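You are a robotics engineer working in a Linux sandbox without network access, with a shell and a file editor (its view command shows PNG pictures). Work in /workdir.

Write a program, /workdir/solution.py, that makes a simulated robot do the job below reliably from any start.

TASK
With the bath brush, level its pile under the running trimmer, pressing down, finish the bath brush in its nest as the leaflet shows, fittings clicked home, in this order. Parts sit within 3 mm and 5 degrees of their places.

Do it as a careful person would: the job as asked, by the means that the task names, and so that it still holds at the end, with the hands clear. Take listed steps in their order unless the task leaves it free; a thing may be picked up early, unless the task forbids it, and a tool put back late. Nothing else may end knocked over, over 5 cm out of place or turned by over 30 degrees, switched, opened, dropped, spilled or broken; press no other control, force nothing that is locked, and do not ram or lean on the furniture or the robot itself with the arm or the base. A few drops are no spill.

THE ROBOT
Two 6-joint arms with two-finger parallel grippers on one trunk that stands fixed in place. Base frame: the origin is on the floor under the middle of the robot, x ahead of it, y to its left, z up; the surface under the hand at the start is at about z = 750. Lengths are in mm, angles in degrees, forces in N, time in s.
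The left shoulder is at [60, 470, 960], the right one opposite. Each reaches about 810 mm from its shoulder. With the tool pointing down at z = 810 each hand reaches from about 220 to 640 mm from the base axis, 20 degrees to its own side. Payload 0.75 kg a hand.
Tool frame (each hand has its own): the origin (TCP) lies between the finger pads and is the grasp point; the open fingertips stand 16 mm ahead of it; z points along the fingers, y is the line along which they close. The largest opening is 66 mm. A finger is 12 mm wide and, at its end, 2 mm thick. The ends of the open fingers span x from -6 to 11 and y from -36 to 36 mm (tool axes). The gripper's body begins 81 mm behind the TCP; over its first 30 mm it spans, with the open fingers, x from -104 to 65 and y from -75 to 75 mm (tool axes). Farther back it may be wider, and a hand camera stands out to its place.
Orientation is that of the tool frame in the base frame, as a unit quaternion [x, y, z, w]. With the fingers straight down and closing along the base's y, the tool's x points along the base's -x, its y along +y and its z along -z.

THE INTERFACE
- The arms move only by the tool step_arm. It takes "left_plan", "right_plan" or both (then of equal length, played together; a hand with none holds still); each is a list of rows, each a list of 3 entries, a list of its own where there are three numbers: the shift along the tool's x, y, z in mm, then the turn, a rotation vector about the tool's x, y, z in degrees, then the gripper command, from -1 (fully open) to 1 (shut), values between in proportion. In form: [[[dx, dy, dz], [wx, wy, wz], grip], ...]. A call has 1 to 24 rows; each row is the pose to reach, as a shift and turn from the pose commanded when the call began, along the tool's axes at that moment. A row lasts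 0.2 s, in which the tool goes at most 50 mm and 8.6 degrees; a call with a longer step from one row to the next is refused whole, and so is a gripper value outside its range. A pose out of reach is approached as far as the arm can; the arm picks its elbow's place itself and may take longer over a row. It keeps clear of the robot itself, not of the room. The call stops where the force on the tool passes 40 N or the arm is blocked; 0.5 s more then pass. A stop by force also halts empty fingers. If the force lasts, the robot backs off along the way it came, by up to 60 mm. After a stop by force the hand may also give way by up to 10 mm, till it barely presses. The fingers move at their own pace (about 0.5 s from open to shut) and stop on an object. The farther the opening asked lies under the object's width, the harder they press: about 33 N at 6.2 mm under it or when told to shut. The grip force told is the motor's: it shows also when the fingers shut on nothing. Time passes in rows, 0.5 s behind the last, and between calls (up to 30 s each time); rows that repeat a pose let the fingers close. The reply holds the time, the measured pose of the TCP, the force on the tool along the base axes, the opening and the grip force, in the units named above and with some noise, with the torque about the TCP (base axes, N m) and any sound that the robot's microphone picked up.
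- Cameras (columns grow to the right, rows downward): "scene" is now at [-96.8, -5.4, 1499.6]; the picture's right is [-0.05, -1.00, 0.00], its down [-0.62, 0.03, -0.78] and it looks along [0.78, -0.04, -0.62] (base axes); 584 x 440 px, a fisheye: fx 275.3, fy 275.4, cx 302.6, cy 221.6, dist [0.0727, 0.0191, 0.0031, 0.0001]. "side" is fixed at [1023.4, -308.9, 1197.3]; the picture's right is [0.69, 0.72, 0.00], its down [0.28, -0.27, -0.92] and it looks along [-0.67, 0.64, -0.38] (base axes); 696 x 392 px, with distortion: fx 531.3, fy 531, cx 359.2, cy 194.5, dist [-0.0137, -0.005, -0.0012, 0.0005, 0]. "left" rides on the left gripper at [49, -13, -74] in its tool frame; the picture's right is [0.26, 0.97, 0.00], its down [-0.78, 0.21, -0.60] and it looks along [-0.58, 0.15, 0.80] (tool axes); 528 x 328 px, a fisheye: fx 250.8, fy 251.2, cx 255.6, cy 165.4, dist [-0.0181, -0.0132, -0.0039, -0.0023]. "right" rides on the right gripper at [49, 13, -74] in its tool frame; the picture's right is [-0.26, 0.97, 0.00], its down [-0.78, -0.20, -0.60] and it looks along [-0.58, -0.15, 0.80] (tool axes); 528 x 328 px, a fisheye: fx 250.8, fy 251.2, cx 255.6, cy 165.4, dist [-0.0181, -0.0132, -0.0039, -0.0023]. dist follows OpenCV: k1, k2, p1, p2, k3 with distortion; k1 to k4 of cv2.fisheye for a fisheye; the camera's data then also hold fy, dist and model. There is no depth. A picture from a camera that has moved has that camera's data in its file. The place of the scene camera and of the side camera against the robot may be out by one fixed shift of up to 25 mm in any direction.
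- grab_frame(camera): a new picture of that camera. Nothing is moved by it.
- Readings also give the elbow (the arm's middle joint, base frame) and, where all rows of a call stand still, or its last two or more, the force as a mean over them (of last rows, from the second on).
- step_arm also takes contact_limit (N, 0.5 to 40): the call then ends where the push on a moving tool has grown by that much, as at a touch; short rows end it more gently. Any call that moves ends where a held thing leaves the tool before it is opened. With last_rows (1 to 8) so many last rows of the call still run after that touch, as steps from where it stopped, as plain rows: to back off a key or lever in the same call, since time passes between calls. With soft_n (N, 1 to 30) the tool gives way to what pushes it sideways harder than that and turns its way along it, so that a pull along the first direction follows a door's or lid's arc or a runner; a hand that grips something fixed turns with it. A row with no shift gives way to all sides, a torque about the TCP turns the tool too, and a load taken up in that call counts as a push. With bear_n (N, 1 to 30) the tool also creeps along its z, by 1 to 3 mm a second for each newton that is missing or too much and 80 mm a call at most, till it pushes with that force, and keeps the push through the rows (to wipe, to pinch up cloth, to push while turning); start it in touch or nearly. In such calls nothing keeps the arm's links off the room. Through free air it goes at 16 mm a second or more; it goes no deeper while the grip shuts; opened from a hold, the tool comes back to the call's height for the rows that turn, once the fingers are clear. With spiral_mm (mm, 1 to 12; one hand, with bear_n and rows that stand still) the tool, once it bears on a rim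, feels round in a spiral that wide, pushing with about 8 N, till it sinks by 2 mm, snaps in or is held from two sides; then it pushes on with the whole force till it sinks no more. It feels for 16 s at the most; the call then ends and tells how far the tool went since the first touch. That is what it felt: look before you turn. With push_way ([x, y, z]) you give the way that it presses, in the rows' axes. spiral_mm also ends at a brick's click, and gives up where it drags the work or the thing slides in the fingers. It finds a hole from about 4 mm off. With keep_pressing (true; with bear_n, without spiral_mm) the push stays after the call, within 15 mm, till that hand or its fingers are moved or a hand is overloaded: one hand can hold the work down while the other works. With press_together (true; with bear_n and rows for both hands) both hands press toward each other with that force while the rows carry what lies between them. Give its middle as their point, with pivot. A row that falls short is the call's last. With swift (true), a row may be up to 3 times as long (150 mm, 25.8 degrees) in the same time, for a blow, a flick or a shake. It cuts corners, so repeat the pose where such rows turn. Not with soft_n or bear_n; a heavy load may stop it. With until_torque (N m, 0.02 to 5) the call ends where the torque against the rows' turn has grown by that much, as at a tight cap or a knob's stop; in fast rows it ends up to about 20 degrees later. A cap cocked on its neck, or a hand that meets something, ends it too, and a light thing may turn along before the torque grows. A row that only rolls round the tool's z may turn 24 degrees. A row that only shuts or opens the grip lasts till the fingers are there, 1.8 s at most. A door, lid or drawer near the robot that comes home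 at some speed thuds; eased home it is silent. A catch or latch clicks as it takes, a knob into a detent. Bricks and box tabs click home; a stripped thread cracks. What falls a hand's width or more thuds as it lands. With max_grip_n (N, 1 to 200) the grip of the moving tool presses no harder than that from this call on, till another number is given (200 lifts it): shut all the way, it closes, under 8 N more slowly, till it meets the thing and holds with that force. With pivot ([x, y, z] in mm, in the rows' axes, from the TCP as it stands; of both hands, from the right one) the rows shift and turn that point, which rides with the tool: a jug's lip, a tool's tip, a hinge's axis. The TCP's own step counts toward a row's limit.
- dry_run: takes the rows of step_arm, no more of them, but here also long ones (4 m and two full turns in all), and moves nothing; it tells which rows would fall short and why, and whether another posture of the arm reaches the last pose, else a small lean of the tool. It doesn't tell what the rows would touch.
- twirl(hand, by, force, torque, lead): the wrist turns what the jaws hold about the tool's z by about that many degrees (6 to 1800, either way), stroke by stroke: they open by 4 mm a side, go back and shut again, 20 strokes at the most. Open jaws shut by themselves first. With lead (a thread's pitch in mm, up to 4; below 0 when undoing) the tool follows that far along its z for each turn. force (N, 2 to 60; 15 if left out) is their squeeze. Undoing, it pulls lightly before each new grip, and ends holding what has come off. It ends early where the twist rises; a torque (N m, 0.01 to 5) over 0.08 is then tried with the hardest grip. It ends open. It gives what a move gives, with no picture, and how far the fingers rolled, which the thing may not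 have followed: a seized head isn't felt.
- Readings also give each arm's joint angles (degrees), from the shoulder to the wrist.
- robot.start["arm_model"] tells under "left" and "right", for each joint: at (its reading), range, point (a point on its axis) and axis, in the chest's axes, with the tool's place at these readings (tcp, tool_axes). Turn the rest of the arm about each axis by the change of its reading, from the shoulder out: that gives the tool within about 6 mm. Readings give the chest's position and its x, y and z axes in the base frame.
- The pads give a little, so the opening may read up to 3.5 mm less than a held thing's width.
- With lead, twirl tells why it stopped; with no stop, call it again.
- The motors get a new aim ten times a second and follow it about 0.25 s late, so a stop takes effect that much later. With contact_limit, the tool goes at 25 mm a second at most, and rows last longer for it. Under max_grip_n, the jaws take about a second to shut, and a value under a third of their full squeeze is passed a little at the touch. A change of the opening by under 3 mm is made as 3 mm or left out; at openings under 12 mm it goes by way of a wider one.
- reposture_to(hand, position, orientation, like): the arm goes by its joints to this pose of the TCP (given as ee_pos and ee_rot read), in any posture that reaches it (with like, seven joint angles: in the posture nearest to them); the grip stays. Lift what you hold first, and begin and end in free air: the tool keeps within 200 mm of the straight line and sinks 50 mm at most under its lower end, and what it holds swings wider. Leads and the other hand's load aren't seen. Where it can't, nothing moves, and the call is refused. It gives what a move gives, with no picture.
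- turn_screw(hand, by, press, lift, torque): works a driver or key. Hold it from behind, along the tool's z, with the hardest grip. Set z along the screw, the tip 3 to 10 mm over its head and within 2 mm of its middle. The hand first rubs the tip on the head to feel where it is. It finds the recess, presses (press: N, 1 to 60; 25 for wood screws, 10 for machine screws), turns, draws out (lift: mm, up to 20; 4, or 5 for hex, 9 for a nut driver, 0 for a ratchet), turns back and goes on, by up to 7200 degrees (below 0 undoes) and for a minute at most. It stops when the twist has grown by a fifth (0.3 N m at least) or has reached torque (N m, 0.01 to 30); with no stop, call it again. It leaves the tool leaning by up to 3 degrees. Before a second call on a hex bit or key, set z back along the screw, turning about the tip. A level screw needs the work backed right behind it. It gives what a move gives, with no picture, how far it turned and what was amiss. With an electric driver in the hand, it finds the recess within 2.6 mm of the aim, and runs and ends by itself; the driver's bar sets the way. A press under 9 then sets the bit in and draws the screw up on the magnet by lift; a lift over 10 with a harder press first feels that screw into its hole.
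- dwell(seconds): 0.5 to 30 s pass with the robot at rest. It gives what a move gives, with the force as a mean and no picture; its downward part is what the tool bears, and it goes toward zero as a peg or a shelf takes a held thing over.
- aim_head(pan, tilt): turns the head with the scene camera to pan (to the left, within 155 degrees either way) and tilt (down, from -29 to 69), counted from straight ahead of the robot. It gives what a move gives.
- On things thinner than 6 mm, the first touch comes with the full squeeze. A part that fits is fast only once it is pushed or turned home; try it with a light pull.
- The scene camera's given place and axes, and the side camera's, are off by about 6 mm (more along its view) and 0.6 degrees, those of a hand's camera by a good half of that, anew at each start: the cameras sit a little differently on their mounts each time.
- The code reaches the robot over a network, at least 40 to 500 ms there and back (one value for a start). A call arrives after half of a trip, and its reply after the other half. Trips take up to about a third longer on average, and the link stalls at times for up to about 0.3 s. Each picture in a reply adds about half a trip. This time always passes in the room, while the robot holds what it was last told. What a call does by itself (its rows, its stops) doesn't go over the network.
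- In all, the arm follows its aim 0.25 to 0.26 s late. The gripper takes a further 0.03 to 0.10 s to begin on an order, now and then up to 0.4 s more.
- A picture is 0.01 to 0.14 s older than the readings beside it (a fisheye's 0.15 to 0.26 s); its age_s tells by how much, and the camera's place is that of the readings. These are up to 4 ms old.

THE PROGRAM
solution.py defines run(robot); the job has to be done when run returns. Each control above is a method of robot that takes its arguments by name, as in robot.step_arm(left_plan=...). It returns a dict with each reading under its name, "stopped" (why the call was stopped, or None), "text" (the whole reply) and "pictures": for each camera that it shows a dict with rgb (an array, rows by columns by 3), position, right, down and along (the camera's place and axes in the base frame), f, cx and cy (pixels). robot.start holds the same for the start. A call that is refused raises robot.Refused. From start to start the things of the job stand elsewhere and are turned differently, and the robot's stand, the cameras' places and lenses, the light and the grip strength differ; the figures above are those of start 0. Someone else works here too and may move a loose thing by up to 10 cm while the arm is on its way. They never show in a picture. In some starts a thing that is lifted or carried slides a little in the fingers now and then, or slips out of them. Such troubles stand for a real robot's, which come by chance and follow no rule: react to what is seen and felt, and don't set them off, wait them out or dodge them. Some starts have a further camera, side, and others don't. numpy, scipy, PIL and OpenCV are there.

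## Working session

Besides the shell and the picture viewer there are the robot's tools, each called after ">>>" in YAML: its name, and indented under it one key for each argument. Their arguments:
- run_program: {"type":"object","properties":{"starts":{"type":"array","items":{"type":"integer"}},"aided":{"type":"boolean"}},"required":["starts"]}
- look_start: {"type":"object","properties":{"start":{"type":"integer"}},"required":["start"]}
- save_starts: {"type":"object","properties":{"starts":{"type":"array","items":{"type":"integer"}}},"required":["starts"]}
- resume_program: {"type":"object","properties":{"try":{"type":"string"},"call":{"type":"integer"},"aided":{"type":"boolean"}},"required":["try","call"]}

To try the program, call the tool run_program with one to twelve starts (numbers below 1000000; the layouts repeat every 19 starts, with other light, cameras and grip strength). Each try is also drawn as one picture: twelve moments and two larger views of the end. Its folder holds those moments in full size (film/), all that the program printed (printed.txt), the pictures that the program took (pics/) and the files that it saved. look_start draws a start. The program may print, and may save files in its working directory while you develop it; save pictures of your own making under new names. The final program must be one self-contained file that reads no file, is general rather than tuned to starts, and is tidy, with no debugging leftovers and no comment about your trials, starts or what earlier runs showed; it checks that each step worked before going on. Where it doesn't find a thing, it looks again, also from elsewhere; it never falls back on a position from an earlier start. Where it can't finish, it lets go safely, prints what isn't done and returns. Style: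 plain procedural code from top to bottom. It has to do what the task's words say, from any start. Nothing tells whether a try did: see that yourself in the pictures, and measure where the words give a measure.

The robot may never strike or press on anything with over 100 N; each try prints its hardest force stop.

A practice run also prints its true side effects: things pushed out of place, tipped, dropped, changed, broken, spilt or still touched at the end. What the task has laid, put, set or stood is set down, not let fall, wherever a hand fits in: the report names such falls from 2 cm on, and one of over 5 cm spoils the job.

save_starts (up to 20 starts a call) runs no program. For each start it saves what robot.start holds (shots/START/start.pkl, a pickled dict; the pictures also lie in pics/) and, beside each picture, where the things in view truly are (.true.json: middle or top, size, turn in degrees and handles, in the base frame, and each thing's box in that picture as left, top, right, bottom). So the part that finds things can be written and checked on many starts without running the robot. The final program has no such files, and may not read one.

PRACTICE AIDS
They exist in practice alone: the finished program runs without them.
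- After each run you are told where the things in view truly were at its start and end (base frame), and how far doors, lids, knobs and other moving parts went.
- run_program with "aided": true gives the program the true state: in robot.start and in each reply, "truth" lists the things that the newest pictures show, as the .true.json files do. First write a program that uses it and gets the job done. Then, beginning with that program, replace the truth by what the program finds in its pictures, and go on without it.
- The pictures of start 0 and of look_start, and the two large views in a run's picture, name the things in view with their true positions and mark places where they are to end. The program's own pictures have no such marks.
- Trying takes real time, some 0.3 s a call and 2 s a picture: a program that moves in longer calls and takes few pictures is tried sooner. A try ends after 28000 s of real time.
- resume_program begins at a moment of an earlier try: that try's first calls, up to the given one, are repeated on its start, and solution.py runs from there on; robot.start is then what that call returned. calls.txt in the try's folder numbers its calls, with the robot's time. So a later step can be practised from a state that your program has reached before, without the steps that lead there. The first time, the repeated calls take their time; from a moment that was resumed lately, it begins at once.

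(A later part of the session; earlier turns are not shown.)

```bash
cd /workdir && cat src/p3_move.py src/p4_start.py
```

```text
# ---------------------------------------------------------------- the arms

UPPER, FORE, WRIST, KINK = 305.85, 300.0, 199.7, 11.23
LOW = np.array([-170, -95, 27, -80, -60, -165.0])
HIGH = np.array([170, 70, 160, 80, 122, 165.0])
STIFF = np.array([43, 265, 227, 10.6, 37, 10.4]) * 1000 * RAD  # N mm for each degree off the command
STICK = np.array([0.31, 0.5, 0.46, 0.14, 0.11, 0.3])  # degrees that friction holds a joint back
TIPS = np.array([4.7, 0, 13.6])  # from the TCP to the middle of the fingertips, the origin of a hand


def arm(h, q):
    """The tool in the axes of the shoulder, for one set of joint angles or many."""
    q, s = np.moveaxis(q, -1, 0), SIDE[h]
    return (turn('ZY', s * q[0], q[1] + KINK) @ up(UPPER) @ turn('Y', q[2] - KINK) @ up(FORE)
            @ turn('ZYZ', s * q[3], q[4], s * q[5]) @ up(WRIST))


def jacobian(h, q):
    return np.array([gap(T) for T in inv(arm(h, q)) @ arm(h, q + np.eye(6) / 100)]).T * 100


def misreading(h):
    return S['x'][S['nodes'][h + ' joints']['at']]


def hand_at(h, q):
    """Where the hand truly is when its joints read q."""
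    return world(h + ' shoulder') @ arm(h, q + misreading(h)) @ between(h + ' joints', h)


def joints_for(h, T):
    """What the joints have to read for the hand to be truly at T (one pose or many)."""
    T = inv(world(h + ' shoulder')) @ T @ between(h, h + ' joints')
    x, y, z = np.moveaxis(T[..., :3, 3] - WRIST * T[..., :3, 2], -1, 0)
    stretched = (UPPER + FORE) * np.cos((LOW[2] + misreading(h)[2] - KINK) * RAD / 2)
    d = np.clip(np.sqrt(x * x + y * y + z * z), 10, stretched)
    waist, slope = heading((x, y)), heading((z, np.hypot(x, y)))
    u = np.arccos((UPPER ** 2 + d * d - FORE ** 2) / (2 * UPPER * d)) / RAD
    f = np.arccos((FORE ** 2 + d * d - UPPER ** 2) / (2 * FORE * d)) / RAD
    M, s = inv(turn('ZY', waist, slope + f)) @ T, SIDE[h]
    # A nearly straight wrist does not swing sideways; the waist makes up for that.
    a, b = M[..., 0, 2], M[..., 1, 2]
    roll = heading((a * a + 0.03 * np.exp(-25 * a * a), a * b))
    M = turn('Z', -roll) @ M
    waist = waist + heading((norm(T[..., :2, 3], axis=-1), WRIST * M[..., 1, 2]))
    q = [s * waist, slope - u - KINK, u + f + KINK, s * roll,
         heading((M[..., 2, 2], M[..., 0, 2])), s * heading((M[..., 1, 1], M[..., 1, 0]))]
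    return np.stack(q, -1) - misreading(h)


def strain(q):
    """By how many degrees the joints lie outside their working range."""
    return (np.maximum(LOW - q, 0) + np.maximum(q - HIGH, 0)).sum(-1)


def shortfall(h, q, T):
    """By how much the joint angles q miss the pose T or their working range."""
    return strain(q) + norm((hand_at(h, q) - T)[..., :3, :] * (20, 20, 20, 1), axis=(-2, -1))


def give(h, q, force, point=TIPS):
    """How far the joints yield to a force (room axes) at a point of the tool."""
    f = arm(h, q + misreading(h))[:3, :3].T @ force
    return np.r_[f / RAD, np.cross(point, f)] @ jacobian(h, q + misreading(h)) / STIFF


def sag(h, q):
    """How far the joints yield to the weight of the arm and its load."""
    upper, fore = np.sin((q[1] + KINK) * RAD), np.sin((q[1] + q[2]) * RAD)
    own = np.array([0, 0.85 * upper + 0.25 * fore, 0.3 * fore, 0, 0, 0]) + give(h, q, (0, 0, -3), (-15, 0, -90))
    if held(h) == 'brush':
        return own + give(h, q, (0, 0, -1.2), put(between(h + ' joints', 'brush'), (55, 0, 10)))
    return own


def command(h, q, way=0, force=(0, 0, 0)):
    """The command under which the joints, moving that way, come to read q and the fingertips push with a force."""
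    bent = sag(h, q)
    friction = np.maximum(STICK, bent * (0, 0.65, 0, 0, 0, 0))
    return q - bent - S['lag'][h] + friction * way + give(h, q, force)


def note_pose(h, T, q):
    """Take over a reading of the tool's pose; it is finer than the joints' own readings q."""
    J, w = jacobian(h, q), np.array([1, 1, 1, 0.3, 0.3, 0.3])
    miss = gap(inv(S['nodes'][h + ' shoulder']['T'] @ arm(h, q)) @ T)
    q = q + np.linalg.solve(J.T * w @ J + 0.02 * np.eye(6), J.T * w @ miss)
    keep = np.exp(-norm(q - S['q'].get(h, q)) / 60 - 0.01)
    doubt(h, np.sqrt(1 - keep ** 2) * np.array([1, 1, 1, 0.25, 0.25, 0.25]), keep)
    S['q'][h] = q


def listen(reply):
    heard = reply['text'].partition('heard')[2].partition('\n')[0]
    S['clicked'] |= 'snap' in heard or 'click' in heard


def note(reply):
    S['reply'] = reply
    listen(reply)
    for h in HANDS:
        T = frame(reply[h + '_ee_pos'], Rot.from_quat(reply[h + '_ee_rot']).as_matrix())
        note_pose(h, T, np.delete(reply[h + '_joint angles'], 2))
        for sign, side in (('-', -1), ('+', 1)):
            place(f'{h} finger {sign}', h, flat(y=side * width(h) / 2), (0.1, 0.4, 0.1, 0.2, 0.1, 0.1))


def width(h):
    return S['reply'][h + '_width']


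def held(h):
    return next((name for name in LAID_OUT if S['nodes'].get(name, {}).get('parent') == h), None)


def play(h, commands):
    """Send joint commands, one for each row. False if the arm was stopped."""
    aims = [S['aim'][h]]
    for q in commands:
        step = gap(inv(arm(h, aims[-1])) @ arm(h, q))
        aims += list(np.linspace(aims[-1], q, 2 + int(max(norm(step[:3]) / 48, norm(step[3:]) / 8.3)))[1:])
    for i in range(0, len(aims) - 1, 24):
        poses = arm(h, np.array(aims[i:i + 25]))
        rows = [[d[:3].tolist(), d[3:].tolist(), S['grip'][h]] for d in map(gap, inv(poses[0]) @ poses[1:])]
        note(S['robot'].step_arm(**{h + '_plan': rows}))
        if S['reply']['stopped'] or 'out of reach' in S['reply']['text']:
            S['aim'][h] = S['q'][h]
            S['adrift'].add(h)
            return False
    S['aim'][h] = aims[-1]
    return True


def anchor(h):
    """Rows count from the last command, which a stop changes: set it anew, in free air."""
    if h in S['adrift']:
        S['adrift'].remove(h)
        S['aim'][h] = command(h, S['q'][h])
        T = S['nodes'][h + ' shoulder']['T'] @ arm(h, S['aim'][h])
        note(S['robot'].reposture_to(hand=h, position=T[:3, 3].tolist(), like=list(S['reply'][h + '_joint angles']),
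                                     orientation=Rot.from_matrix(T[:3, :3]).as_quat().tolist()))


def paced(h, path, speed):
    """A joint path cut into rows that start and end softly; speed is a share of the fastest."""
    T = arm(h, path)
    turned = Rot.from_matrix((inv(T[:-1]) @ T[1:])[:, :3, :3]).magnitude() / RAD
    step = np.max([norm(np.diff(T[:, :3, 3], axis=0), axis=1) / 42, turned / 7.5,
                   abs(np.diff(path, axis=0)).max(1) / 9], axis=0)
    done = np.r_[0, np.cumsum(step / speed + 1e-6)]
    pace = np.ones(1) if done[-1] < 0.5 else np.r_[0.5, np.ones(int(done[-1] - 0.25)), 0.55, 0.2]
    at = np.cumsum(pace) / pace.sum() * done[-1]
    return np.stack([np.interp(at, done, joint) for joint in path.T], 1)


def follow(h, rows, forces):
    """Make the joints read these rows, while the fingertips push with these forces (room axes)."""
    last, way, commands = S['q'][h], np.zeros(6), []
    for q, force in zip(rows, forces):
        pull = q + give(h, q, force)
        moved = abs(pull - last) > 0.05
        way, last = np.where(moved, np.sign(pull - last), way), np.where(moved, pull, last)
        commands.append(command(h, q, way, force))
    return play(h, commands + commands[-1:])


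def drive(h, path, speed=1.0, push=(0, 0, 0), learn=0.0):
    """Go along a joint path. In free air, the share learn of the miss goes to correct later commands."""
    rows = paced(h, np.vstack([S['q'][h], path]), speed)
    S['lag'][h] *= np.exp(-abs(rows[-1] - S['q'][h]) / 150)
    free = follow(h, rows, [push] * len(rows))
    if free:
        S['lag'][h] += learn * np.clip(S['q'][h] - rows[-1], -0.8, 0.8)
    return free


def press(h, q, *forces):
    """Bear down on what the hand touches when its joints read q."""
    return follow(h, [q] * len(forces), [(0, 0, -force) for force in forces])


def line(h, *poses):
    """The joint path that takes the hand straight from pose to pose."""
    start, steps = world(h), []
    for T in poses:
        steps += [start @ nudge(gap(inv(start) @ T) * t) for t in np.linspace(0.1, 1, 10)]
        start = T
    path = joints_for(h, np.array(steps))
    if shortfall(h, path, np.array(steps)).max() > strain(S['q'][h]) + 20:
        raise Trouble(f'the {h} arm cannot reach')
    return path


def settle(h, T, within, tries=3):
    """Correct the hand till it stands at T."""
    for _ in range(tries):
        path = line(h, T)
        miss = gap(inv(hand_at(h, path[-1])) @ world(h))
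        if norm(miss * (1, 1, 1, 0.4, 0.4, 0.6)) < within or not drive(h, path, 0.3, learn=0.15):
            break


def lift(h, by):
    drive(h, line(h, up(by) @ world(h)), 0.1 if held(h) else 0.4)
    anchor(h)


def jaws(h, opening):
    """Open or shut the fingers, with no push left on the arm."""
    S['grip'][h] = float(np.clip(1 - opening / 33, -1, 1))
    play(h, [command(h, S['q'][h])] * 3)


# ---------------------------------------------------------------- keeping clear

FINGER_BALLS = np.array([[2.5, 1, -3, 3], [-2.5, 1, -3, 3], [4, 3, -13, 4], [-5, 3, -13, 4], [5, 7, -25, 6],
                         [-8, 6, -25, 6], [6, 11, -39, 8], [-11, 9, -39, 8], [8, 15, -56, 12], [-15, 13, -56, 11],
                         [11, 15, -70, 13], [-17, 15, -70, 13], [-2, 15, -87, 20]])
BODY_BALLS = np.array([[-4, y, -110, 23] for y in (-58, -30, 0, 30, 58)] + [[-6, 0, z, 30] for z in (-143, -178)]
                      + [[-87, 0, -117, 31], [-54, 0, -138, 22], [-19, -66, -104, 11], [-19, 66, -104, 11]], float)
PART_BALLS = {'brush': [[x, y, z, 14] for z in (14, 33) for x, y, _ in ring(31, 0, n=8)]
                       + [[x, y, 9, 9] for x in range(57, 196, 26) for y in (-8, 8)],
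              'grip': [[x, y, 5.5, 5.5] for x in (-36, 0, 36) for y in (-7, 7)]}


def obstacles(without=None, above=0):
    """The faces of all bulk in the room that reaches above a level, ten for each body."""
    bodies = []
    for name in ['room'] + S['shown']:
        if name != without and not any(rides_on(name, h) for h in HANDS):
            T = world(name)
            bodies += [np.resize(part['planes'], (10, 4)) @ inv(T) for part in BULK[kind(name)]
                       if put(T, part['v'])[:, 2].max() > above]
    return np.float32(bodies).transpose(1, 0, 2)


def hand_balls(h, opening, name=None, T=None):
    """Balls (x, y, z, radius) that fill the hand, and the part that it holds at T."""
    one = FINGER_BALLS + (0, opening / 2, 0, 0)
    balls = [BODY_BALLS, one, one * (1, -1, 1, 1), [[47, 14 * SIDE[h], -97, 14]]]
    if name:
        part = np.array(PART_BALLS.get(name, [[0, 0, 4, 4]]), float)
        balls.append(np.c_[put(T, part[:, :3]), part[:, 3]])
    return np.vstack(balls)


def room_round(T, balls, faces):
    """The least room round the balls, for each of many poses."""
    P = np.float32((T @ np.c_[balls[:, :3], np.ones(len(balls))].T).transpose(1, 0, 2).reshape(4, -1))
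    outside = faces[0] @ P
    for face in faces[1:]:
        np.maximum(outside, face @ P, out=outside)
    return (outside.min(0).reshape(len(T), -1) - balls[:, 3]).min(1)


def clearance(h, q, balls, faces):
    """The least room round the hand and the forearm, for each of many sets of joint angles."""
    waist, shoulder, elbow = (q + misreading(h)).T[:3]
    forearm = (world(h + ' shoulder') @ turn('ZY', SIDE[h] * waist, shoulder + KINK) @ up(UPPER)
               @ turn('Y', elbow - KINK))
    along = np.array([[0, y, z, 21 if z else 32] for z in range(0, 301, 30) for y in (-14, 14)])
    return np.minimum(room_round(hand_at(h, q), balls, faces), room_round(forearm, along, faces))


def route(h, start, goal):
    """A joint path, bent as far as is needed to keep clear of the room."""
    name, t = held(h), np.linspace(0, 1, 25)
    opening = max(width(h), 33 * (1 - S['grip'][h]))
    balls, faces = hand_balls(h, opening, name, name and local(name)), obstacles()
    straight = np.linspace(start, goal, len(t))
    waves = np.sin(np.pi * np.outer(t, (1, 2, 3))) / (1, 2, 3)
    ends = clearance(h, straight[[0, -1]], balls, faces)
    climb = min(150, norm(goal - start))
    wanted = np.minimum(25, np.minimum(ends[0] + climb * t, ends[1] + climb * (1 - t)) - 2)
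    bends = np.zeros((1, 3, 6))
    for k in range(20):
        paths = straight + waves @ bends
        short = np.maximum(wanted - clearance(h, paths.reshape(-1, 6), balls, faces).reshape(-1, len(t)), 0)
        cost = norm(np.diff(paths, axis=1), axis=2).sum(1) + (short ** 2).sum(1) / 3 + 10 * strain(paths).sum(1)
        order = np.argsort(cost)[:5]
        if short[order[0]].max() < 5 and (k == 0 or k > 4):
            break
        fresh = S['rng'].normal(size=(45, 3, 6)) * (1, 1, 1, 0, 1, 0.5) * (2 + climb / 12) * 0.88 ** k
        bends = np.vstack([bends[order], S['rng'].choice(bends[order], 45) + fresh])
    if (wanted - short[order[0]]).min() < min(3, ends.min() - 5):
        raise Trouble(f'no free way for the {h} arm')
    return paths[order[0]]


def travel(h, T, speed=1.0):
    """Go to a pose through free air."""
    goal = joints_for(h, T)
    if shortfall(h, goal, T) > 20:
        raise Trouble(f'the {h} arm cannot reach')
    anchor(h)
    if not drive(h, route(h, S['q'][h], goal), speed, learn=0.15):
        raise Trouble(f'the {h} arm was stopped on its way')


# ---------------------------------------------------------------- the first look round

REST = np.array([75, -30, 108, 0, 95, 30.0])
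HEAD_VIEWS = ((12, 44), (0, 52), (28, 40), (-20, 44))


def wake(robot):
    """Start the filter, draw both arms back, and learn how the hands' cameras see the fingers."""
    S.update(robot=robot, nodes={}, x=np.zeros(0), cov=np.zeros((0, 0)), shown=[], q={}, aim={}, adrift=set(HANDS),
             grip=dict.fromkeys(HANDS, -1.0), lag={h: np.zeros(6) for h in HANDS}, clicked=False,
             rng=np.random.default_rng(0))
    start = robot.start
    place('scene camera', 'room', camera_pose(start['pictures']['scene']), (14, 14, 14, 0.5, 0.5, 0.5))
    for h in HANDS:
        hand = frame(start[h + '_ee_pos'], Rot.from_quat(start[h + '_ee_rot']).as_matrix()) @ frame(TIPS)
        place(h + ' shoulder', 'room', flat(60, -470 * SIDE[h], 960), (2, 2, 2, 0.2, 0.2, 0))
        place(h + ' joints', h + ' shoulder', None, (1.3, 1.5, 2.5, 2.8, 2.5, 3))
        place(h + ' flange', h + ' joints', frame(TIPS), (1.2, 1.2, 1.5, 0.3, 0.3, 0))
        place(h, h + ' flange', np.eye(4), (1, 1, 1, 0.25, 0.25, 0.25))
        place(h + ' camera', h, inv(hand) @ camera_pose(start['pictures'][h]), (2.3, 2.3, 4.8, 0.3, 0.3, 0.3))
    note(start)
    for h in HANDS:
        # The joints' errors largely cancel at the fingertips.
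        J = (adjoint(inv(world(h))) @ twists(h))[:3]
        S['cov'] -= S['cov'] @ J.T @ inv(J @ S['cov'] @ J.T + 50 * np.eye(3)) @ J @ S['cov']
        see_fingers(h)


def see_fingers(h):
    """The fingers' edges are those that stay while the arm draws back and the background changes."""
    anchor(h)
    pics, path = [picture(h)], [S['q'][h] - (0, 10, 0, 0, 0, 0)]
    for pitch in (65, 5, 35, REST[4]):
        drive(h, path + [np.r_[REST[:4], pitch, REST[5]]])
        pics, path = pics + [picture(h)], []
    lasting = np.mean([np.maximum(nearness(pic, 'any'), nearness(pic, 'grey')) for pic in pics], 0)
    align(dict(pics[0], dark=lasting), h, 3000)
    if max(min(fit(pic, [h + ' finger -', h + ' finger +'], reach=3).values()) for pic in pics) < 0.3:
        raise Trouble(f'the {h} camera does not show the fingers')
    doubt(h + ' camera', (0.3, 0.3, 0.6, 0, 0, 0))


def rest(h):
    if abs(S['q'][h] - REST).max() > 5:
        travel(h, hand_at(h, REST))


def brushes(pic, level):
    """The poses on a level that would make the blue patches of a picture the brush's handle."""
    return [T @ turn('Z', yaw) @ flat(-95, 0, -12) for T in patches(pic, 'blue', level + 12) for yaw in (0, 180)]


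def survey():
    """Find the board, the trimmer and the leaflet with the head's camera."""
    place('board', 'room', np.eye(4))
    for name in ('brush', 'grip'):
        place(name, 'board', flat(*LAID_OUT[name]), (1, 1, 0.1, 0.1, 0.1, 1))
    for pan, tilt in HEAD_VIEWS:
        note(S['robot'].aim_head(pan=pan, tilt=tilt))
        before, pic = belief(), picture('scene')
        boards = [T @ inv(local('brush')) for T in brushes(pic, BOARD_Z)]
        if seek(pic, 'board', boards * 2, (15, 15, 0, 0, 0, 3), 0.72) > 0.5:
            trimmers = [flat(*T[:2, 3] - (0, y), TRIMMER_Z)
                        for T in patches(pic, 'green', TRIMMER_Z + 60) for y in (270, 190)]
            if seek(pic, 'trimmer', trimmers, (45, 45, 1, 0.1, 0.1, 4), 0.5, n=2000) > 0.42:
                break
        restore(before)
    else:
        raise Trouble('the board or the trimmer is not to be seen')
    x, y = world('board')[:2, 3]
    beside = flat(x - 95, y + 500, BENCH_Z)
    if seek(pic, 'leaflet', [beside] * 2, (25, 30, 0, 0, 0, 5), 0.5) < 0.25:
        place('leaflet', 'room', beside @ flat(y=-20))
    for name in list(LAID_OUT)[2:]:
        place(name, 'board', flat(*LAID_OUT[name]), (1, 1, 0.1, 0.1, 0.1, 1))
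    fit(pic, [name for name in S['shown'] if 'finger' not in name])
    for h in HANDS:
        look(h, 'board')
```

```bash
cd /workdir && cat src/p5_job.py; cat src/dev.py; cat x12.py; cat xt.py xa.py build.py
```

```text
# ---------------------------------------------------------------- taking and setting down

# Where a part is held, how far up the fingers, how wide it is there, by which step the hand
# may be turned round it, and by which turn it looks the same again.
GRASP = {'brush': ((78, 0, 10), 5, 34, 180, 360), 'grip': ((0, 0, 8), 3.5, 24, 180, 180),
         'rivet': ((0, 0, 25.3), 3, 11.5, 15, 15), 'pad': ((0, 0, 15.7), 3, 19.5, 15, 15),
         'eyelet': ((0, 0, 19.9), 3, 18, 15, 15), 'loop': ((0, 0, 24.5), 6, 4.5, 180, 180)}


def across(name):
    return GRASP[kind(name)][2]


def grasp_pose(point, bite, yaw, tilt):
    return flat(*point, yaw) @ turn('Y', 180 - tilt) @ up(bite)


def hindrance(h, T, opening, faces):
    """How far each of many poses is out of reach or cramped, and its joint angles."""
    q, balls = joints_for(h, T), hand_balls(h, opening)
    balls[:, 3] += np.clip(-0.15 * balls[:, 2] - 2, -2, 12)
    return 10 * shortfall(h, q, T) + 10 * np.maximum(-clearance(h, q, balls, faces), 0), q


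def awkwardness(h, T, opening, faces):
    """How badly each of many poses suits fine work, and its joint angles."""
    cost, q = hindrance(h, T, opening, faces)
    straight = np.maximum(60 - q[:, 2], 0) ** 2 + np.maximum(35 - q[:, 4], 0) ** 2
    return cost + 180 - lean(T) + straight / 15 + abs(q[:, 3]) / 3 + abs(q[:, 5]) / 30, q


def choose(name, goal):
    """The hand and the grasp that suit both taking and putting, and that grasp as seen from the goal."""
    point, bite, _, step, alike = GRASP[kind(name)]
    yaw, tilt = grid(range(0, 360, step), range(-40, 41, 8))
    G, faces, options = grasp_pose(point, bite, yaw, tilt), obstacles(name), []
    for h in HANDS:
        (a, qa), (b, qb) = (awkwardness(h, T @ G, across(name) + 16, faces) for T in (world(name), goal))
        cost = 0.6 * a[:, None] + b + 0.08 * abs(qa[:, None] - qb).max(2) + 0.04 * abs(qa - S['q'][h]).max(1)[:, None]
        cost += 2.2 * np.maximum(8 - tilt, 0) * (name not in PART_BALLS)
        cost[(tilt[:, None] != tilt) | ((yaw[:, None] - yaw) % alike != 0)] = np.inf
        i, j = np.unravel_index(cost.argmin(), cost.shape)
        options.append((cost[i, j], h, G[i], G[j]))
    return min(options, key=lambda option: option[0])[1:]


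def viewpoint(h, target, headings, slopes, distances):
    """The easiest pose from which a hand's camera looks past its fingers at a point, and its cost."""
    way, slope, distance, roll = grid(headings, slopes, distances, range(0, 360, 15))
    T = frame(target) @ turn('ZYZ', way, 90 + slope, roll) @ up(-distance) @ turn('X', -15) @ inv(local(h + ' camera'))
    q, balls = joints_for(h, T), hand_balls(h, 66)
    cost = 10 * shortfall(h, q, T) + lacking(35 - clearance(h, q, balls, obstacles()), (50 - q[:, 2]) / 3)
    cost += abs(q[:, 3]) / 5 + abs(q[:, 5]) / 20 + distance / 5
    return cost.min(), T[cost.argmin()]


def look(h, *rough):
    return fit(picture(h), rough=rough)


def spot(h, name, *rough):
    """Make sure that a part is where it is believed to be."""
    if look(h, *rough)[name] < 0.2:
        raise Lost(f'the {name} is not where it was')


def watch(h, *rough, shaken=1.0):
    """Make sure that the hand still holds its part, and see how it lies in the fingers."""
    name = held(h)
    if not -3.8 < width(h) - across(name) < 2:
        raise Lost(f'the {name} is not in the fingers')
    swing = 5 if GRASP[kind(name)][3] < 180 else 1.5
    doubt(name, shaken * np.array([0.7, 0.15, 0.5, swing / 2, swing, 0.5]), axes=inv(local(name)) @ up(-3))
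    before = belief()
    if look(h, *rough, *[name] * (shaken >= 1))[name] < 0.3 and shaken < 5:
        restore(before)
        watch(h, *rough, shaken=5)


def take(h, name, G, as_held=None, above=45):
    """Grasp a part at G. One that looks the same when turned counts as grasped at as_held."""
    rest(HANDS[h == 'left'])
    S['grip'][h] = 1 - (across(name) + 22) / 33
    travel(h, up(above) @ world(name) @ G)
    spot(h, name, S['nodes'][name]['parent'])
    drive(h, line(h, up(4) @ world(name) @ G), 0.5, learn=0.15)
    spot(h, name)
    settle(h, world(name) @ G, 2 if name == 'brush' else 1.3)
    T = between(h, name) @ G
    jaws(h, 0)
    place(name, h, flat(y=-T[1, 3]) @ T @ inv(G if as_held is None else as_held), (0.3, 0.3, 0.3, 0.5, 0.5, 1))
    watch(h)


def over(h, parent, seat, by):
    """The pose of the hand that brings its part so far over a seat."""
    return up(by) @ world(parent) @ seat @ inv(local(held(h)))


def offset(name, parent, seat):
    return gap(inv(seat) @ between(parent, name))


def carry(h, parent, seat, by):
    lift(h, 22)
    watch(h)
    travel(h, over(h, parent, seat, by), 0.6)
    watch(h, 'trimmer' if parent == 'trimmer' else 'board')


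def aim(h, parent, seat, heights, within):
    """Lower the held part by eye to these heights over its seat, and correct it at the last."""
    for by in heights + heights[-1:]:
        drive(h, line(h, over(h, parent, seat, by)), 0.3, learn=0.15)
        watch(h, shaken=0.35)
        miss = offset(held(h), parent, up(heights[-1]) @ seat)
        if norm(miss * (1, 1, 0.4, 0.2, 0.2, 0.3)) < within:
            break


def let_go(h, parent, level=None):
    """Open the fingers and lift them off. A part on a level face lies flat on it."""
    name = held(h)
    T = between(parent, name)
    if level is None:
        place(name, parent, T, (1, 1, 1, 1.5, 1.5, 1.5))
    else:
        place(name, parent, flat(*T[:2, 3], level, heading(T[:, 0])), (1.5, 1.5, 0.2, 0.2, 0.2, 1))
    jaws(h, across(name) + 16)
    lift(h, 25)
    spot(h, name, name)


def set_down(h, parent, seat, G, force):
    """Lay the brush down with the hand tilted as at G, even where it has drooped in the fingers."""
    drive(h, line(h, world(parent) @ seat @ frame(between('brush', h)[:3, 3], G[:3, :3])), 0.1, (0, 0, -force))
    watch(h, shaken=3)
    let_go(h, parent, 0)


# ---------------------------------------------------------------- levelling the pile

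# The track of the brush's head on the trimmer's table, where the drum lies along x = 0. It brushes
# the offcuts aside, so that none gets under the drum, and bends round the guide post behind it.
TRACK = np.array([(-113, 50), (-107, 40), (-108, -2), (-60, -12), (-25, -12), (5, -4), (22, 10), (37, 24)], float)
TABLE_SIDES = solid(None, TABLE + (0, 0, 500), TABLE - (0, 0, 500))['planes']


def outward(parent, x, y, skew=0):
    """Poses of the brush on the board or the trimmer's table, with its handle to the left shoulder."""
    back = between(parent, 'left shoulder')[:, 3]
    return flat(x, y, 0, heading((back[0] - x, back[1] - y)) + skew)


def backing(T):
    """How far poses (trimmer's axes) lie inside the edge of its table."""
    return -(T[..., 3] @ TABLE_SIDES.T).max(-1)


def lacking(*amounts):
    return (np.maximum(amounts, 0) ** 2).sum(0)


def turning_place(G):
    """A free place on the board where the left hand can hold the brush from behind, at G."""
    x, y, skew = grid(np.arange(-180, 181, 10.0), np.arange(-72, 73, 9.0), range(-30, 31, 10))
    seats = outward('board', x, y, skew)
    body = np.array([[0, 0, 4, 42]] + [[along, 0, 4, 18] for along in range(50, 190, 15)])
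    room = room_round(world('board') @ seats, body, obstacles('brush', BOARD_Z + 4))
    overhang = (abs(seats @ (90, 0, 0, 1))[:, :2] - (229, 109)).max(1)
    cost = lacking(22 - room, overhang + 10) + abs(y) / 20
    for above in (0, 45):
        cramped, q = hindrance('left', up(above) @ world('board') @ seats @ G, 56, obstacles('brush'))
        cost += cramped + lacking(q[:, 2] - 135, 70 - q[:, 2]) / 20 + abs(q[:, 3]) / 10
    return seats[cost.argmin()]


def carrying_grasp():
    """The grasp nearest to the brush's middle with which it can be laid on the trimmer's table."""
    seat = world('trimmer') @ outward('trimmer', *TRACK[0])
    grasps = grasp_pose((np.linspace(112, 136, 9), 0, 6.5), 0, 180, np.linspace(30, 54, 9))
    easy = joints_for('left', up(20) @ seat @ grasps)[:, 2] > 45
    return grasps[easy.argmax() if easy.any() else -1]


def plan_stroke():
    """The grasp at the handle's end and the track of the brush with which the arm reaches far enough.

    The hand has to pass the trimmer's column, and its camera, which hangs low, the table.
    """
    swing = np.array([0, 8, 16])
    y = TRACK[:, 1] + swing[:, None] * np.maximum(TRACK[:, 0] / TRACK[-1, 0], 0) ** 1.5
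    tracks = outward('trimmer', TRACK[:, 0], y)
    balls, options = hand_balls('left', across('brush')), []
    low, tall = obstacles('brush', TRIMMER_Z - 80), obstacles('brush', TRIMMER_Z + 12)
    for along, tilt in zip(*grid((171, 177, 183, 189), range(56, 89, 4))):
        G = grasp_pose((along, 0, 12), 0, 180, tilt)
        T = world('trimmer') @ tracks.reshape(-1, 4, 4) @ G
        q = joints_for('left', T)
        hand = hand_at('left', q)
        cost = 20 * shortfall('left', q, T) + lacking(
            (16 - room_round(hand, balls, tall)) / 2, (10 - clearance('left', q, balls[:1], tall)) / 2,
            (14 - room_round(hand, balls[-1:], low)) / 1.5, 4 - room_round(hand, balls, low), (55 - q[:, 2]) / 3)
        cost = cost.reshape(y.shape).sum(1) + swing
        options.append((cost.min() + (along - 171) ** 2 / 12 + tilt / 2, G, tracks[cost.argmin()]))
    return min(options, key=lambda option: option[0])[1:]


def slide(track, G, force):
    """Slide the brush over the trimmer's table, bearing down as hard as will not tip it over the edge."""
    for a, b in zip(track @ G, track[1:] @ G):
        down = min(force, 70 / max(5 - min(backing(a), backing(b)), 1))
        way = (world('trimmer') @ (b - a))[:2, 3]
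        path = np.linspace(S['q']['left'], joints_for('left', world('trimmer') @ b), 3)
        if not drive('left', path, 0.15, np.r_[0.15 * (down + 1.5) * way / (norm(way) + 1), -down]):
            raise Trouble('the brush is held up on the trimmer')


def to_trimmer():
    C = carrying_grasp()
    seat = turning_place(C)
    h, G, _ = choose('brush', world('board') @ seat)
    take(h, 'brush', G)
    carry(h, 'board', seat, 14)
    set_down(h, 'board', seat, G, 2)
    take('left', 'brush', C)
    carry('left', 'trimmer', outward('trimmer', *TRACK[0]) @ flat(165), 20)
    seat = outward('trimmer', *TRACK[0])
    for back, by in ((100, 8), (60, 3), (0, 2)):
        aim('left', 'trimmer', seat @ flat(back), [by], 3)
    set_down('left', 'trimmer', seat, C, 0.5)


def level_pile():
    to_trimmer()
    G, track = plan_stroke()
    take('left', 'brush', G, above=25)
    S['grip']['right'] = -1.0
    travel('right', viewpoint('right', put(world('trimmer'), (-70, 0, 20)), range(50, 91, 10), (8, 14), range(260, 461, 40))[1])
    look('right', 'trimmer', 'left')
    slide(track[:4], G, 0.5)
    look('right', 'left')
    watch('left')
    slide(track[[3, *range(3, len(track)), -1]], G, 8)
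    watch('left', shaken=3)
    look('right', 'left')
    slide(track[:2:-1], G, 8)
    slide(track[3:1:-1], G, 0.5)
    look('right', 'left')
    watch('left')
    slide(track[2::-1], G, 0.5)
    look('right', 'left')
    watch('left')
    let_go('left', 'trimmer', 0)


def from_trimmer():
    C = carrying_grasp()
    take('left', 'brush', C, above=25)
    seat = turning_place(C)
    carry('left', 'board', seat, 25)
    aim('left', 'board', seat, [14], 4)
    set_down('left', 'board', seat, C, 2)


def lay_in_nest():
    h, G, _ = choose('brush', world('board') @ NEST)
    take(h, 'brush', G)
    carry(h, 'board', NEST, 18)
    aim(h, 'board', NEST, [10], 1.5)
    set_down(h, 'board', NEST, inv(local('brush')), 2)


# ---------------------------------------------------------------- finishing the brush

# For each fitting: what takes it, where its foot is when it is home, and how deep that is.
SEATS = {**{f'rivet {k + 2}': ('grip', flat(k * RIVET_PITCH, 0, -11.8), 22.8) for k in (-1, 0, 1)},
         'pad': ('brush', flat(PAD_X, 0, 6.3), 11.7), 'eyelet': ('brush', flat(EYELET_X, 0, 0.7), 17.3),
         'loop': ('brush', flat(EYELET_X, 0, 9.1), 14), 'grip': ('brush', flat(GRIP_X, 0, HANDLE_TOP), 2.5)}


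def sink(h):
    """Lower the held part step by step while it follows. Tells how far it has gone in."""
    parent, seat, depth = SEATS[held(h)]
    for by in sorted({max(depth - step, 2) for step in (3, 7, 13, 18, 25)}, reverse=True):
        drive(h, line(h, over(h, parent, seat, by)), 0.1)
        high = offset(held(h), parent, seat)[2]
        if high > by + 2.5:
            break
    return depth - high


def wiggle(h, sideways, down):
    press(h, S['q'][h], np.vstack([ring(sideways / 2, -down, n=8), ring(sideways, -down, n=8), ring(0, -down, n=2)]))


def click_home(h):
    q = S['q'][h]
    for low, high in ((4, 12), (12, 20), (20, 26), (26, 32)):
        if S['clicked'] or not press(h, q, (low + high) / 2, high):
            break


def push_home(h, name):
    """Press a fitting that stands in its hole with the shut fingers."""
    jaws(h, 0)
    top = world(name) @ up(BULK[kind(name)][0]['v'][:, 2].max())
    T = frame(top[:3, 3], world(h)[:3, :3])
    settle(h, up(5) @ T, 1.2)
    drive(h, line(h, T), 0.1, (0, 0, -3))
    click_home(h)
    lift(h, 25)


def lay_grip():
    parent, seat, depth = SEATS['grip']
    h, G, as_held = choose('grip', world(parent) @ seat)
    take(h, 'grip', G, as_held)
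    carry(h, parent, seat, 16)
    aim(h, parent, seat, [8, 4.5], 0.7)
    S['clicked'] = False
    drive(h, line(h, over(h, parent, seat, 0)), 0.1, (0, 0, -3))
    watch(h)
    click_home(h)
    watch(h)
    let_go(h, parent)


def fit_part(name):
    parent, seat, depth = SEATS[name]
    h, G, as_held = choose(name, world(parent) @ seat)
    take(h, name, G, as_held)
    S['clicked'] = False
    for loose in ('brush', 'grip'):
        doubt(loose, (0.7, 0.7, 0.1, 0.1, 0.1, 0.4))
    carry(h, parent, seat, depth + 14)
    for _ in range(8):
        aim(h, parent, seat, [depth + 5, depth + 2], 0.7)
        if sink(h) > 4:
            break
        watch(h, shaken=0.7)
        lift(h, 8)
    else:
        raise Trouble(f'the {name} does not go in')
    for _ in range(3):
        if offset(name, parent, seat)[2] < 5:
            break
        wiggle(h, 1.5, 3)
        drive(h, line(h, over(h, parent, seat, max(2, offset(name, parent, seat)[2] - 7))), 0.1)
    if name == 'loop':
        click_home(h)
    watch(h)
    let_go(h, parent)
    if not S['clicked']:
        push_home(h, name)


def finish_brush():
    lay_in_nest()
    lay_grip()
    for name in list(LAID_OUT)[2:]:
        fit_part(name)
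    for h in HANDS:
        rest(h)


def run(robot):
    wake(robot)
    survey()
    level_pile()
    from_trimmer()
    finish_brush()
# ---------------------------------------------------------------- development only
import pickle, time, traceback, base64, zlib, os
from PIL import Image
np.set_printoptions(precision=1, suppress=True, linewidth=220)
D = dict(n=0, log=[], states={}, pics={})
def say(*a): print(f"[{D['n']} {S.get('reply',{}).get('clock',0):.0f}s]", *a)
def extra(r): return ' | '.join(l[:260] for l in r['text'].split('\n') if l and not l.startswith(('left_','right_','chest','head','clock','stops so far')) and 'joints allow' not in l)
class Spy:
    def __init__(s, robot): s.r = robot; s.start = robot.start; s.Refused = robot.Refused
    def __getattr__(s, k):
        def call(**kw):
            D['states'][D['n']] = zlib.compress(pickle.dumps({a: ({x: y for x, y in b.items() if x != 'pictures'} if a == 'reply' else b) for a, b in S.items() if a != 'robot'}), 1)
            r = getattr(s.r, k)(**kw); D['n'] += 1
            D['log'].append((D['n'], k, kw, {a: b for a, b in r.items() if a != 'pictures'}))
            if k == 'grab_frame': D['pics'][D['n']] = r['pictures'][kw['camera']]
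            elif extra(r): say('   TEXT', extra(r))
            if 'truth' in r: D['truth'] = r['truth']
            return r
        return call
def overlay(pic, tag=''):
    o = outline(pic, S['shown']); off, w = edges(pic, o, 2); k = 2
    im = cv2.resize(np.ascontiguousarray(pic['rgb']), None, fx=k, fy=k, interpolation=cv2.INTER_CUBIC)
    for i, p in enumerate(o['uv']):
        cv2.circle(im, tuple(np.round(((p + .5) * k - .5) * 8).astype(int)), 7, (0, 255, 0) if abs(off[i]) < 1.3 and w[i] > .3 else (255, 0, 255), -1, cv2.LINE_AA, 3)
    Image.fromarray(im).save(f"fit{D['n']:03d}{tag}.jpg", quality=88)
_look = look
def look(h, *a, **k):
    global picture
    keep = picture
    def picture(c): D['pic'] = keep(c); return D['pic']
    try: r = _look(h, *a, **k)
    finally: picture = keep
    overlay(D['pic']); say('look', h[0], ' '.join(f"{k[0] + k[-1]}{v:.2f}" for k, v in r.items() if v > 0), ('held %s' % gap(between(held(h), h) @ turn('Y', 180))) if held(h) else '')
    return r
def tip(h): return world(h)[:3, 3]
def Fr(h): return np.array(S['reply'][h + '_ft_force']).round().astype(int)
_drive = drive
def drive(h, path, speed=1.0, push=(0, 0, 0), **k):
    r = _drive(h, path, speed, push, **k); q = np.atleast_2d(path)[-1]
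    D['log'].append((D['n'], 'drive', h, q, S['q'][h].copy(), S['aim'][h].copy(), push if any(push) else None))
    say('drive', h[0], tip(h).round().astype(int), 'miss', tip(h) - hand_at(h, q)[:3, 3], 'F', Fr(h), 'w', width(h), 'q', S['q'][h].round().astype(int), *(['push', np.array(push)] if any(push) else []))
    return r
_jaws = jaws
def jaws(h, *a, **k):
    p = tip(h); _jaws(h, *a, **k); say('jaws', a, k, width(h), S['reply'][h + '_finger_force'], 'moved', tip(h) - p)
def where(name):
    if name in SEATS: return offset(name, *SEATS[name][:2])
    return gap(between('trimmer', name)) if world(name)[2, 3] > 950 else offset(name, 'board', NEST)
def wrap(fn, info):
    f = globals()[fn]
    def g(*a, **k):
        try: r = f(*a, **k)
        except Trouble as e: say('>', fn, 'RAISED', repr(e)); raise
        say('>', fn, *info(r, *a, **k)); return r
    globals()[fn] = g
TN = {'brush': 'bath brush', 'grip': 'wooden grip', 'rivet': 'brass rivet', 'pad': 'red thumb pad', 'eyelet': 'steel eyelet', 'loop': 'white hanging loop', 'board': 'work board'}
MID = {'brush': (77, 0, 23), 'grip': (0, 0, 5.5), 'rivet': (0, 0, 13.8), 'pad': (0, 0, 9.7), 'eyelet': (0, 0, 11.2), 'loop': (0, 0, 17.7), 'board': (0, 0, -4)}
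def true(name):
    c = put(world(name), MID[kind(name)]); L = [t for t in D.get('truth', []) if t['name'] == TN[kind(name)]]
    if not L: return ''
    t = min(L, key=lambda t: norm(t['centre'] - c))
    return f"TRUE {np.array(t['centre']).astype(int)} yaw {t.get('yaw')} tilt {t.get('tilt')} est-true {c - t['centre']}"
wrap('take', lambda r, h, name, *a, **k: (h, name, 'in hand', gap(between(name, h) @ turn('Y', 180)), 'w', width(h), true(name)))
wrap('aim', lambda r, h, *a, **k: (held(h), where(held(h)), true(held(h))))
wrap('carry', lambda r, h, *a, **k: (held(h), 'in hand', gap(between(held(h), h) @ turn('Y', 180)), true(held(h))))
wrap('sink', lambda r, h: (held(h), 'in by', round(r, 1), where(held(h)), Fr(h), true(held(h))))
wrap('press', lambda r, h, q, *f: (f[-1], between('brush', h)[:3, 3], Fr(h), true(held(h)) if held(h) else ''))
wrap('slide', lambda r, track, G, f: (track[-1][:2, 3], where('brush'), Fr('left'), true('brush')))
wrap('lay_grip', lambda r: (where('grip'), true('grip')))
wrap('let_go', lambda r, h, *a: (D['last'], where(D['last']), true(D['last'])))
_let_go = let_go
def let_go(h, *a): D['last'] = held(h); return _let_go(h, *a)
wrap('fit_part', lambda r, name: (name, 'clicked', S['clicked'], where(name), true(name)))
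wrap('lay_in_nest', lambda r: (where('brush'), true('brush')))
wrap('set_down', lambda r, *a, **k: (where('brush'), true('brush')))
wrap('plan_stroke', lambda r: (r[0][0, 3], round(180 - lean(r[0])), r[1][:, 1, 3], gap(r[1][-1])[5].round()))
wrap('turning_place', lambda r, G: (gap(r)[[0, 1, 5]], G[0, 3], joints_for('left', world('board') @ r @ G).round()))
wrap('choose', lambda r, name, goal: (name, r[0], 'tilt', round(180 - lean(r[1])), joints_for(r[0], world(name) @ r[1]).round(), joints_for(r[0], goal @ r[2]).round()))
_seek = seek
def seek(pic, name, *a, **k):
    r = _seek(pic, name, *a, **k); say('seek', name, round(r, 2), gap(world(name)) if name in S['nodes'] else None)
    if name in S['nodes']: overlay(pic)
    return r
_run = globals().get('run')
def run(robot):
    robot = Spy(robot); D['truth'] = robot.start.get('truth', [])
    try:
        if 'STATE' in globals():
            S.update(pickle.loads(zlib.decompress(base64.b64decode(STATE))), robot=robot); D['n'] = CALL
        (globals().get('trial') or _run)(robot)
    except Exception: print(traceback.format_exc())
    pickle.dump({k: D[k] for k in ('log', 'states', 'pics')}, open('dev.pkl', 'wb'))
    print(' ' * 3000)
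def peck(h, cant, way, tw, side):
    name = held(h); parent, seat, depth = SEATS[name]
    head = heading(over(h, parent, seat, 0)[:, 0])
    def P(s, z, a, t, way):
        mouth = world(parent) @ seat @ up(depth); A = flat(*mouth[:3, 3], head + way)
        return A @ flat(s, 0, z) @ turn('Y', a) @ inv(A) @ mouth @ turn('Z', t) @ inv(local(name))
    cost = lambda w: awkwardness(h, P(0, 3, cant, 0, w)[None], 18, obstacles())[0][0]
    if way == 90 and cost(-90) < cost(90): way = -90
    if cost(way) > 90: say('SKIP', cant, way, cost(way)); return
    s = -1.0 * (cant > 0)
    _drive(h, line(h, P(s, 7, cant, 0, way)), 0.3, learn=0.15); watch(h, shaken=0.5)
    u = flat(yaw=head + way)[:3, 0]; dn = np.array([0, 0, -1.])
    st = [(s, 5, cant, 0, 0), (s, 3, cant, 0, 0), (s, 1.5, cant, 0, 0), (s, .3, cant, 0, 0), (s, 0, cant, 0, 1)]
    st += [(0, 0, cant, side / 2, 2)] + [(0, 0, cant, side, 2)] * 3 + [(0, -1.5 * t, cant * (1 - t), side, 2.5) for t in np.linspace(.1, 1, 10)] + [(0, -2, 0, side / 2, 3), (0, -3, 0, 0, 3), (0, -3, 0, 0, 3)]
    tws = [0] * 5 + [tw * x for x in (1, 0, -1, 0) * 4] + [0]
    rows = list(joints_for(h, np.array([P(*a[:3], t, way) for a, t in zip(st, tws)]))); F = [a[3] * u + a[4] * dn for a in st]
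    if not cant: F[5:21] = [*ring(side / 2, -2.5, n=8), *ring(side, -2.5, n=8)]
    follow(h, rows, F); o1 = offset(name, parent, seat); f1 = Fr(h)[2]; watch(h); o2 = offset(name, parent, seat); t2 = true(name).split('est')[0][5:]
    def twist(z):
        z0 = offset(name, parent, seat)[2]
        T = np.array([up(z0 + (z - z0) * k) @ world(parent) @ seat @ turn('Z', t) @ inv(local(name)) for k, t in zip((0, .15, .3, .5, .7, .9, 1, 1), (10, 0, -10, 0) * 2)])
        follow(h, list(joints_for(h, T)), [(0, 0, 0)] * 8)
    o3, t3 = o2, ''
    if depth - o2[2] > 2:
        twist(5); watch(h); o3 = offset(name, parent, seat); t3 = true(name).split('est')[0][5:]
    say('PECK', (cant, way, tw, side), round(depth - o1[2], 1), f1, (o2 - (0, 0, depth, 0, 0, 0))[:5], t2, '|', round(depth - o3[2], 1), o3[3:5], t3, where('brush')[[0, 1, 5]])
    if depth - o3[2] > 2: twist(depth + 3); lift(h, 8)
    else: lift(h, 11)
    watch(h)
def trial(robot):
    wake(robot); survey(); level_pile(); from_trimmer(); lay_in_nest()
    name = 'eyelet'
    parent, seat, depth = SEATS[name]
    h, G, as_held = choose(name, world(parent) @ seat); take(h, name, G, as_held); carry(h, parent, seat, depth + 14)
    for k in range(3):
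        for v in ((20, 90, 0, 1.5), (20, 90, 15, 1), (20, 0, 15, .7), (20, 180, 15, .7), (0, 0, 15, 1.2)):
            doubt('brush', (0.7, 0.7, 0.1, 0.1, 0.1, 0.4)); peck(h, *v)
def trial(robot):
    wake(robot); survey(); level_pile(); from_trimmer(); lay_in_nest()
def trial(robot):
    wake(robot); survey(); finish_brush()
"""build.py [final | trial.py | -] [try call]"""
import sys,glob,pickle,base64
a=sys.argv[1:]
s=''.join(open(f).read() for f in sorted(glob.glob('/workdir/src/p[0-9]*.py')))
if a[:1]==['final']: s=s.rstrip()+'\n'
else:
    s+='\n'+open('/workdir/src/dev.py').read()
    if a and a[0]!='-': s+=open(a[0]).read()
    if len(a)>2: s+=f"\nCALL={a[2]}\nSTATE={base64.b64encode(pickle.load(open(f'/workdir/runs/{a[1]}/dev.pkl','rb'))['states'][int(a[2])])!r}\n"
compile(s,'solution.py','exec'); open('/workdir/solution.py','w').write(s)
```

```bash
cd /workdir && ls; ls runs | tail -30; ls start0 start0/pics; cat pr.sh fakeall.sh ed.py; cat zoom.py pile.py wad.py | head -80
```

```text
b1.py
b2.py
b3.py
b4.py
build.py
bundle.py
crop.py
e1.py
ed.py
fake.py
fakeall.sh
fr.py
fr2.py
fr3.py
fr4.py
geo.py
grid.py
hd.py
keep
kin.py
lab.py
last.sh
lib0.py
lib1.py
mk6.py
mont.py
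off1.py
off2.py
off3.py
off4.py
off5.py
pics
pile.py
plt.py
pr.sh
rp.py
runs
setup_lay.py
shots
side.py
solution.py
src
src_old
src_v1
start0
t1.py
t2.py
t3.py
tb.py
tb2.py
trk.py
v
vis.py
w2.py
w3.py
w4.py
wad.py
wad2.py
wad3.py
x1.py
x10.py
x11.py
x12.py
x13.py
x2.py
x3.py
x4.py
x5.py
x6.py
x7.py
x8.py
x9.py
xa.py
xt.py
zoom.py
039_start208
039_start209
040_start209
041_start203
041_start208
041_start209
042_start201
042_start202
042_start203
042_start204
042_start208
042_start209
043_start228
043_start231
043_start233
043_start234
043_start235
043_start236
043_start237
043_start238
043_start239
043_start240
043_start242
043_start245
044_start0
044_start234
044_start236
044_start237
044_start6
044_start9
start0:
pics

start0/pics:
000_left.json
000_left.png
000_right.json
000_right.png
000_scene.json
000_scene.png
000_side.json
000_side.png
# pr.sh run from to [grep]
awk -v a=$2 -v b=$3 '{n=substr($1,2)+0} n>=a&&n<=b' runs/$1/printed.txt | grep -E "${4:-.}" | sed -E 's/ +/ /g; s/\[ /[/g; s/ \]/]/g' | cut -c1-${5:-170}
export OPENBLAS_NUM_THREADS=1; python build.py ${2:--} && (python fake.py $1 0 1 2 3 4 5 6 7 8 9 >/tmp/f1 2>&1 & python fake.py $1 10 11 12 13 14 15 16 17 18 >/tmp/f2 2>&1; wait); cat /tmp/f1 /tmp/f2 | sed -E 's/np.int64//g; s/[()]//g; s/ +/ /g'
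def sub(f,a,b,n=1):
    f=f if '.' in f else __import__('glob').glob(f'/workdir/src/{f}*.py')[0]
    s=open(f).read(); assert s.count(a)>=1,(f,a); open(f,'w').write(s.replace(a,b) if n==0 else s.replace(a,b,n))
def span(f,a,b,new):
    """replace from a up to (not including) b"""
    f=f if '.' in f else __import__('glob').glob(f'/workdir/src/{f}*.py')[0]
    s=open(f).read(); i=s.index(a); j=s.index(b,i+1) if b else len(s); open(f,'w').write(s[:i]+new+s[j:])
"""zoom.py [o] run calls... : zoom round the fingertips (o: with the state's outline after the look)"""
exec(open('lab.py').read())
from PIL import Image
ims=[]; ov=False; W=120
for a in sys.argv[1:]:
    if a=='o': ov=not ov; continue
    if a[0]=='w': W=int(a[1:]); continue
    if '_' in a: d=load(a); continue
    n=max(k for k in d["pics"] if k<=int(a)); state(d,n if n in d['states'] else n-1); p=dict(d['pics'][n]); p['dist']=[float(k) for k in p['dist']]
    h=[e[2]['camera'] for e in d['log'] if e[0]==n and e[1]=='grab_frame'][0]; p['camera']=h+' camera'
    c=project(p,put(inv(local(h+' camera')),(0,0,14))); k=480/W
    M=np.array([[k,0,240-k*c[0]],[0,k,200-k*c[1]]])
    im=cv2.warpAffine(np.array(p['rgb']),M,(480,400),flags=cv2.INTER_CUBIC); im=(255*(im/255.)**0.8).astype(np.uint8)
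    if ov:
        for uv in outline(p,S['shown'])['uv']: cv2.circle(im,tuple(np.round((uv*k+M[:,2])*8).astype(int)),8,(0,255,0),-1,cv2.LINE_AA,3)
    cv2.putText(im,str(n),(5,20),0,.7,(255,255,0),2); ims.append(im)
while len(ims)%3: ims.append(ims[0]*0)
Image.fromarray(np.vstack([np.hstack(ims[i:i+3]) for i in range(0,len(ims),3)])).save('/tmp/m.jpg',quality=90)
"""pile.py run calls... : upright zoom on the brush's head"""
exec(open('lab.py').read())
from PIL import Image
ims=[]
for a in sys.argv[1:]:
    if '_' in a: d=load(a); continue
    n=int(a); state(d,n if n in d['states'] else n-1); p=dict(d['pics'][n]); p['dist']=[float(k) for k in p['dist']]
    cam=[e[2]['camera'] for e in d['log'] if e[0]==n and e[1]=='grab_frame'][0]+' camera'
    C=world(cam); c=put(world('brush'),(0,0,25)); w=c-C[:3,3]; w/=norm(w); r=np.cross(w,(0,0,1)); r/=norm(r); u=np.cross(r,w)
    x,y=np.meshgrid(np.linspace(-110,110,480),np.linspace(66,-66,288))
    uv=project(p,put(inv(C),c+x[...,None]*r+y[...,None]*u))
    im=cv2.remap(np.array(p['rgb']),np.float32(uv),None,cv2.INTER_CUBIC); im=(255*(im/255.)**0.65).astype(np.uint8)
    cv2.putText(im,str(n),(5,20),0,.7,(255,255,0),2); ims.append(im)
while len(ims)%3: ims.append(ims[0]*0)
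Image.fromarray(np.vstack([np.hstack(ims[i:i+3]) for i in range(0,len(ims),3)])).save('/tmp/m.jpg',quality=90)
exec(open('lab.py').read())
for run in sys.argv[1:]:
    d=load(run); print(run)
    c=next(np.array(t['centre'][:2]) for e in d['log'] if e[1]!='drive' for t in e[3].get('truth',[]) if t['name']=='sanding drum')
    last=None; push={e[0]:e[6] for e in d['log'] if e[1]=='drive' and len(e)>6}; k=0
    for e in d['log']:
        if e[1]=='step_arm':
            r=e[3]; B=[t for t in r.get('truth',[]) if t['name']=='bath brush']
            if not B or B[0]['centre'][2]<1000: continue
            B=B[0]; hd=np.array(B['centre'][:2])-c-77*np.array([np.cos(B['yaw']*RAD),np.sin(B['yaw']*RAD)])
            w=sorted(tuple((np.array(t['centre'])-[*c,990]).astype(int).tolist()+[t.get('tilt')]) for t in r['truth'] if 'wad' in t['name'] and t['centre'][2]>950)
            if hd[0]>-75 and k<int(os.environ.get('K',7)): k+=1; p=push.get(e[0]); print(re.sub(' +',' ',f"{e[0]} {r['clock']:.1f} {hd.round().astype(int)} z{B['centre'][2]-1013:.0f} y{B['yaw']:.0f} t{B.get('tilt')} w{r['left_width']} F{np.round(r['left_ft_force']).astype(int)} p{p is not None and round(-p[2],1)} {w}").replace(', ',','))
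```

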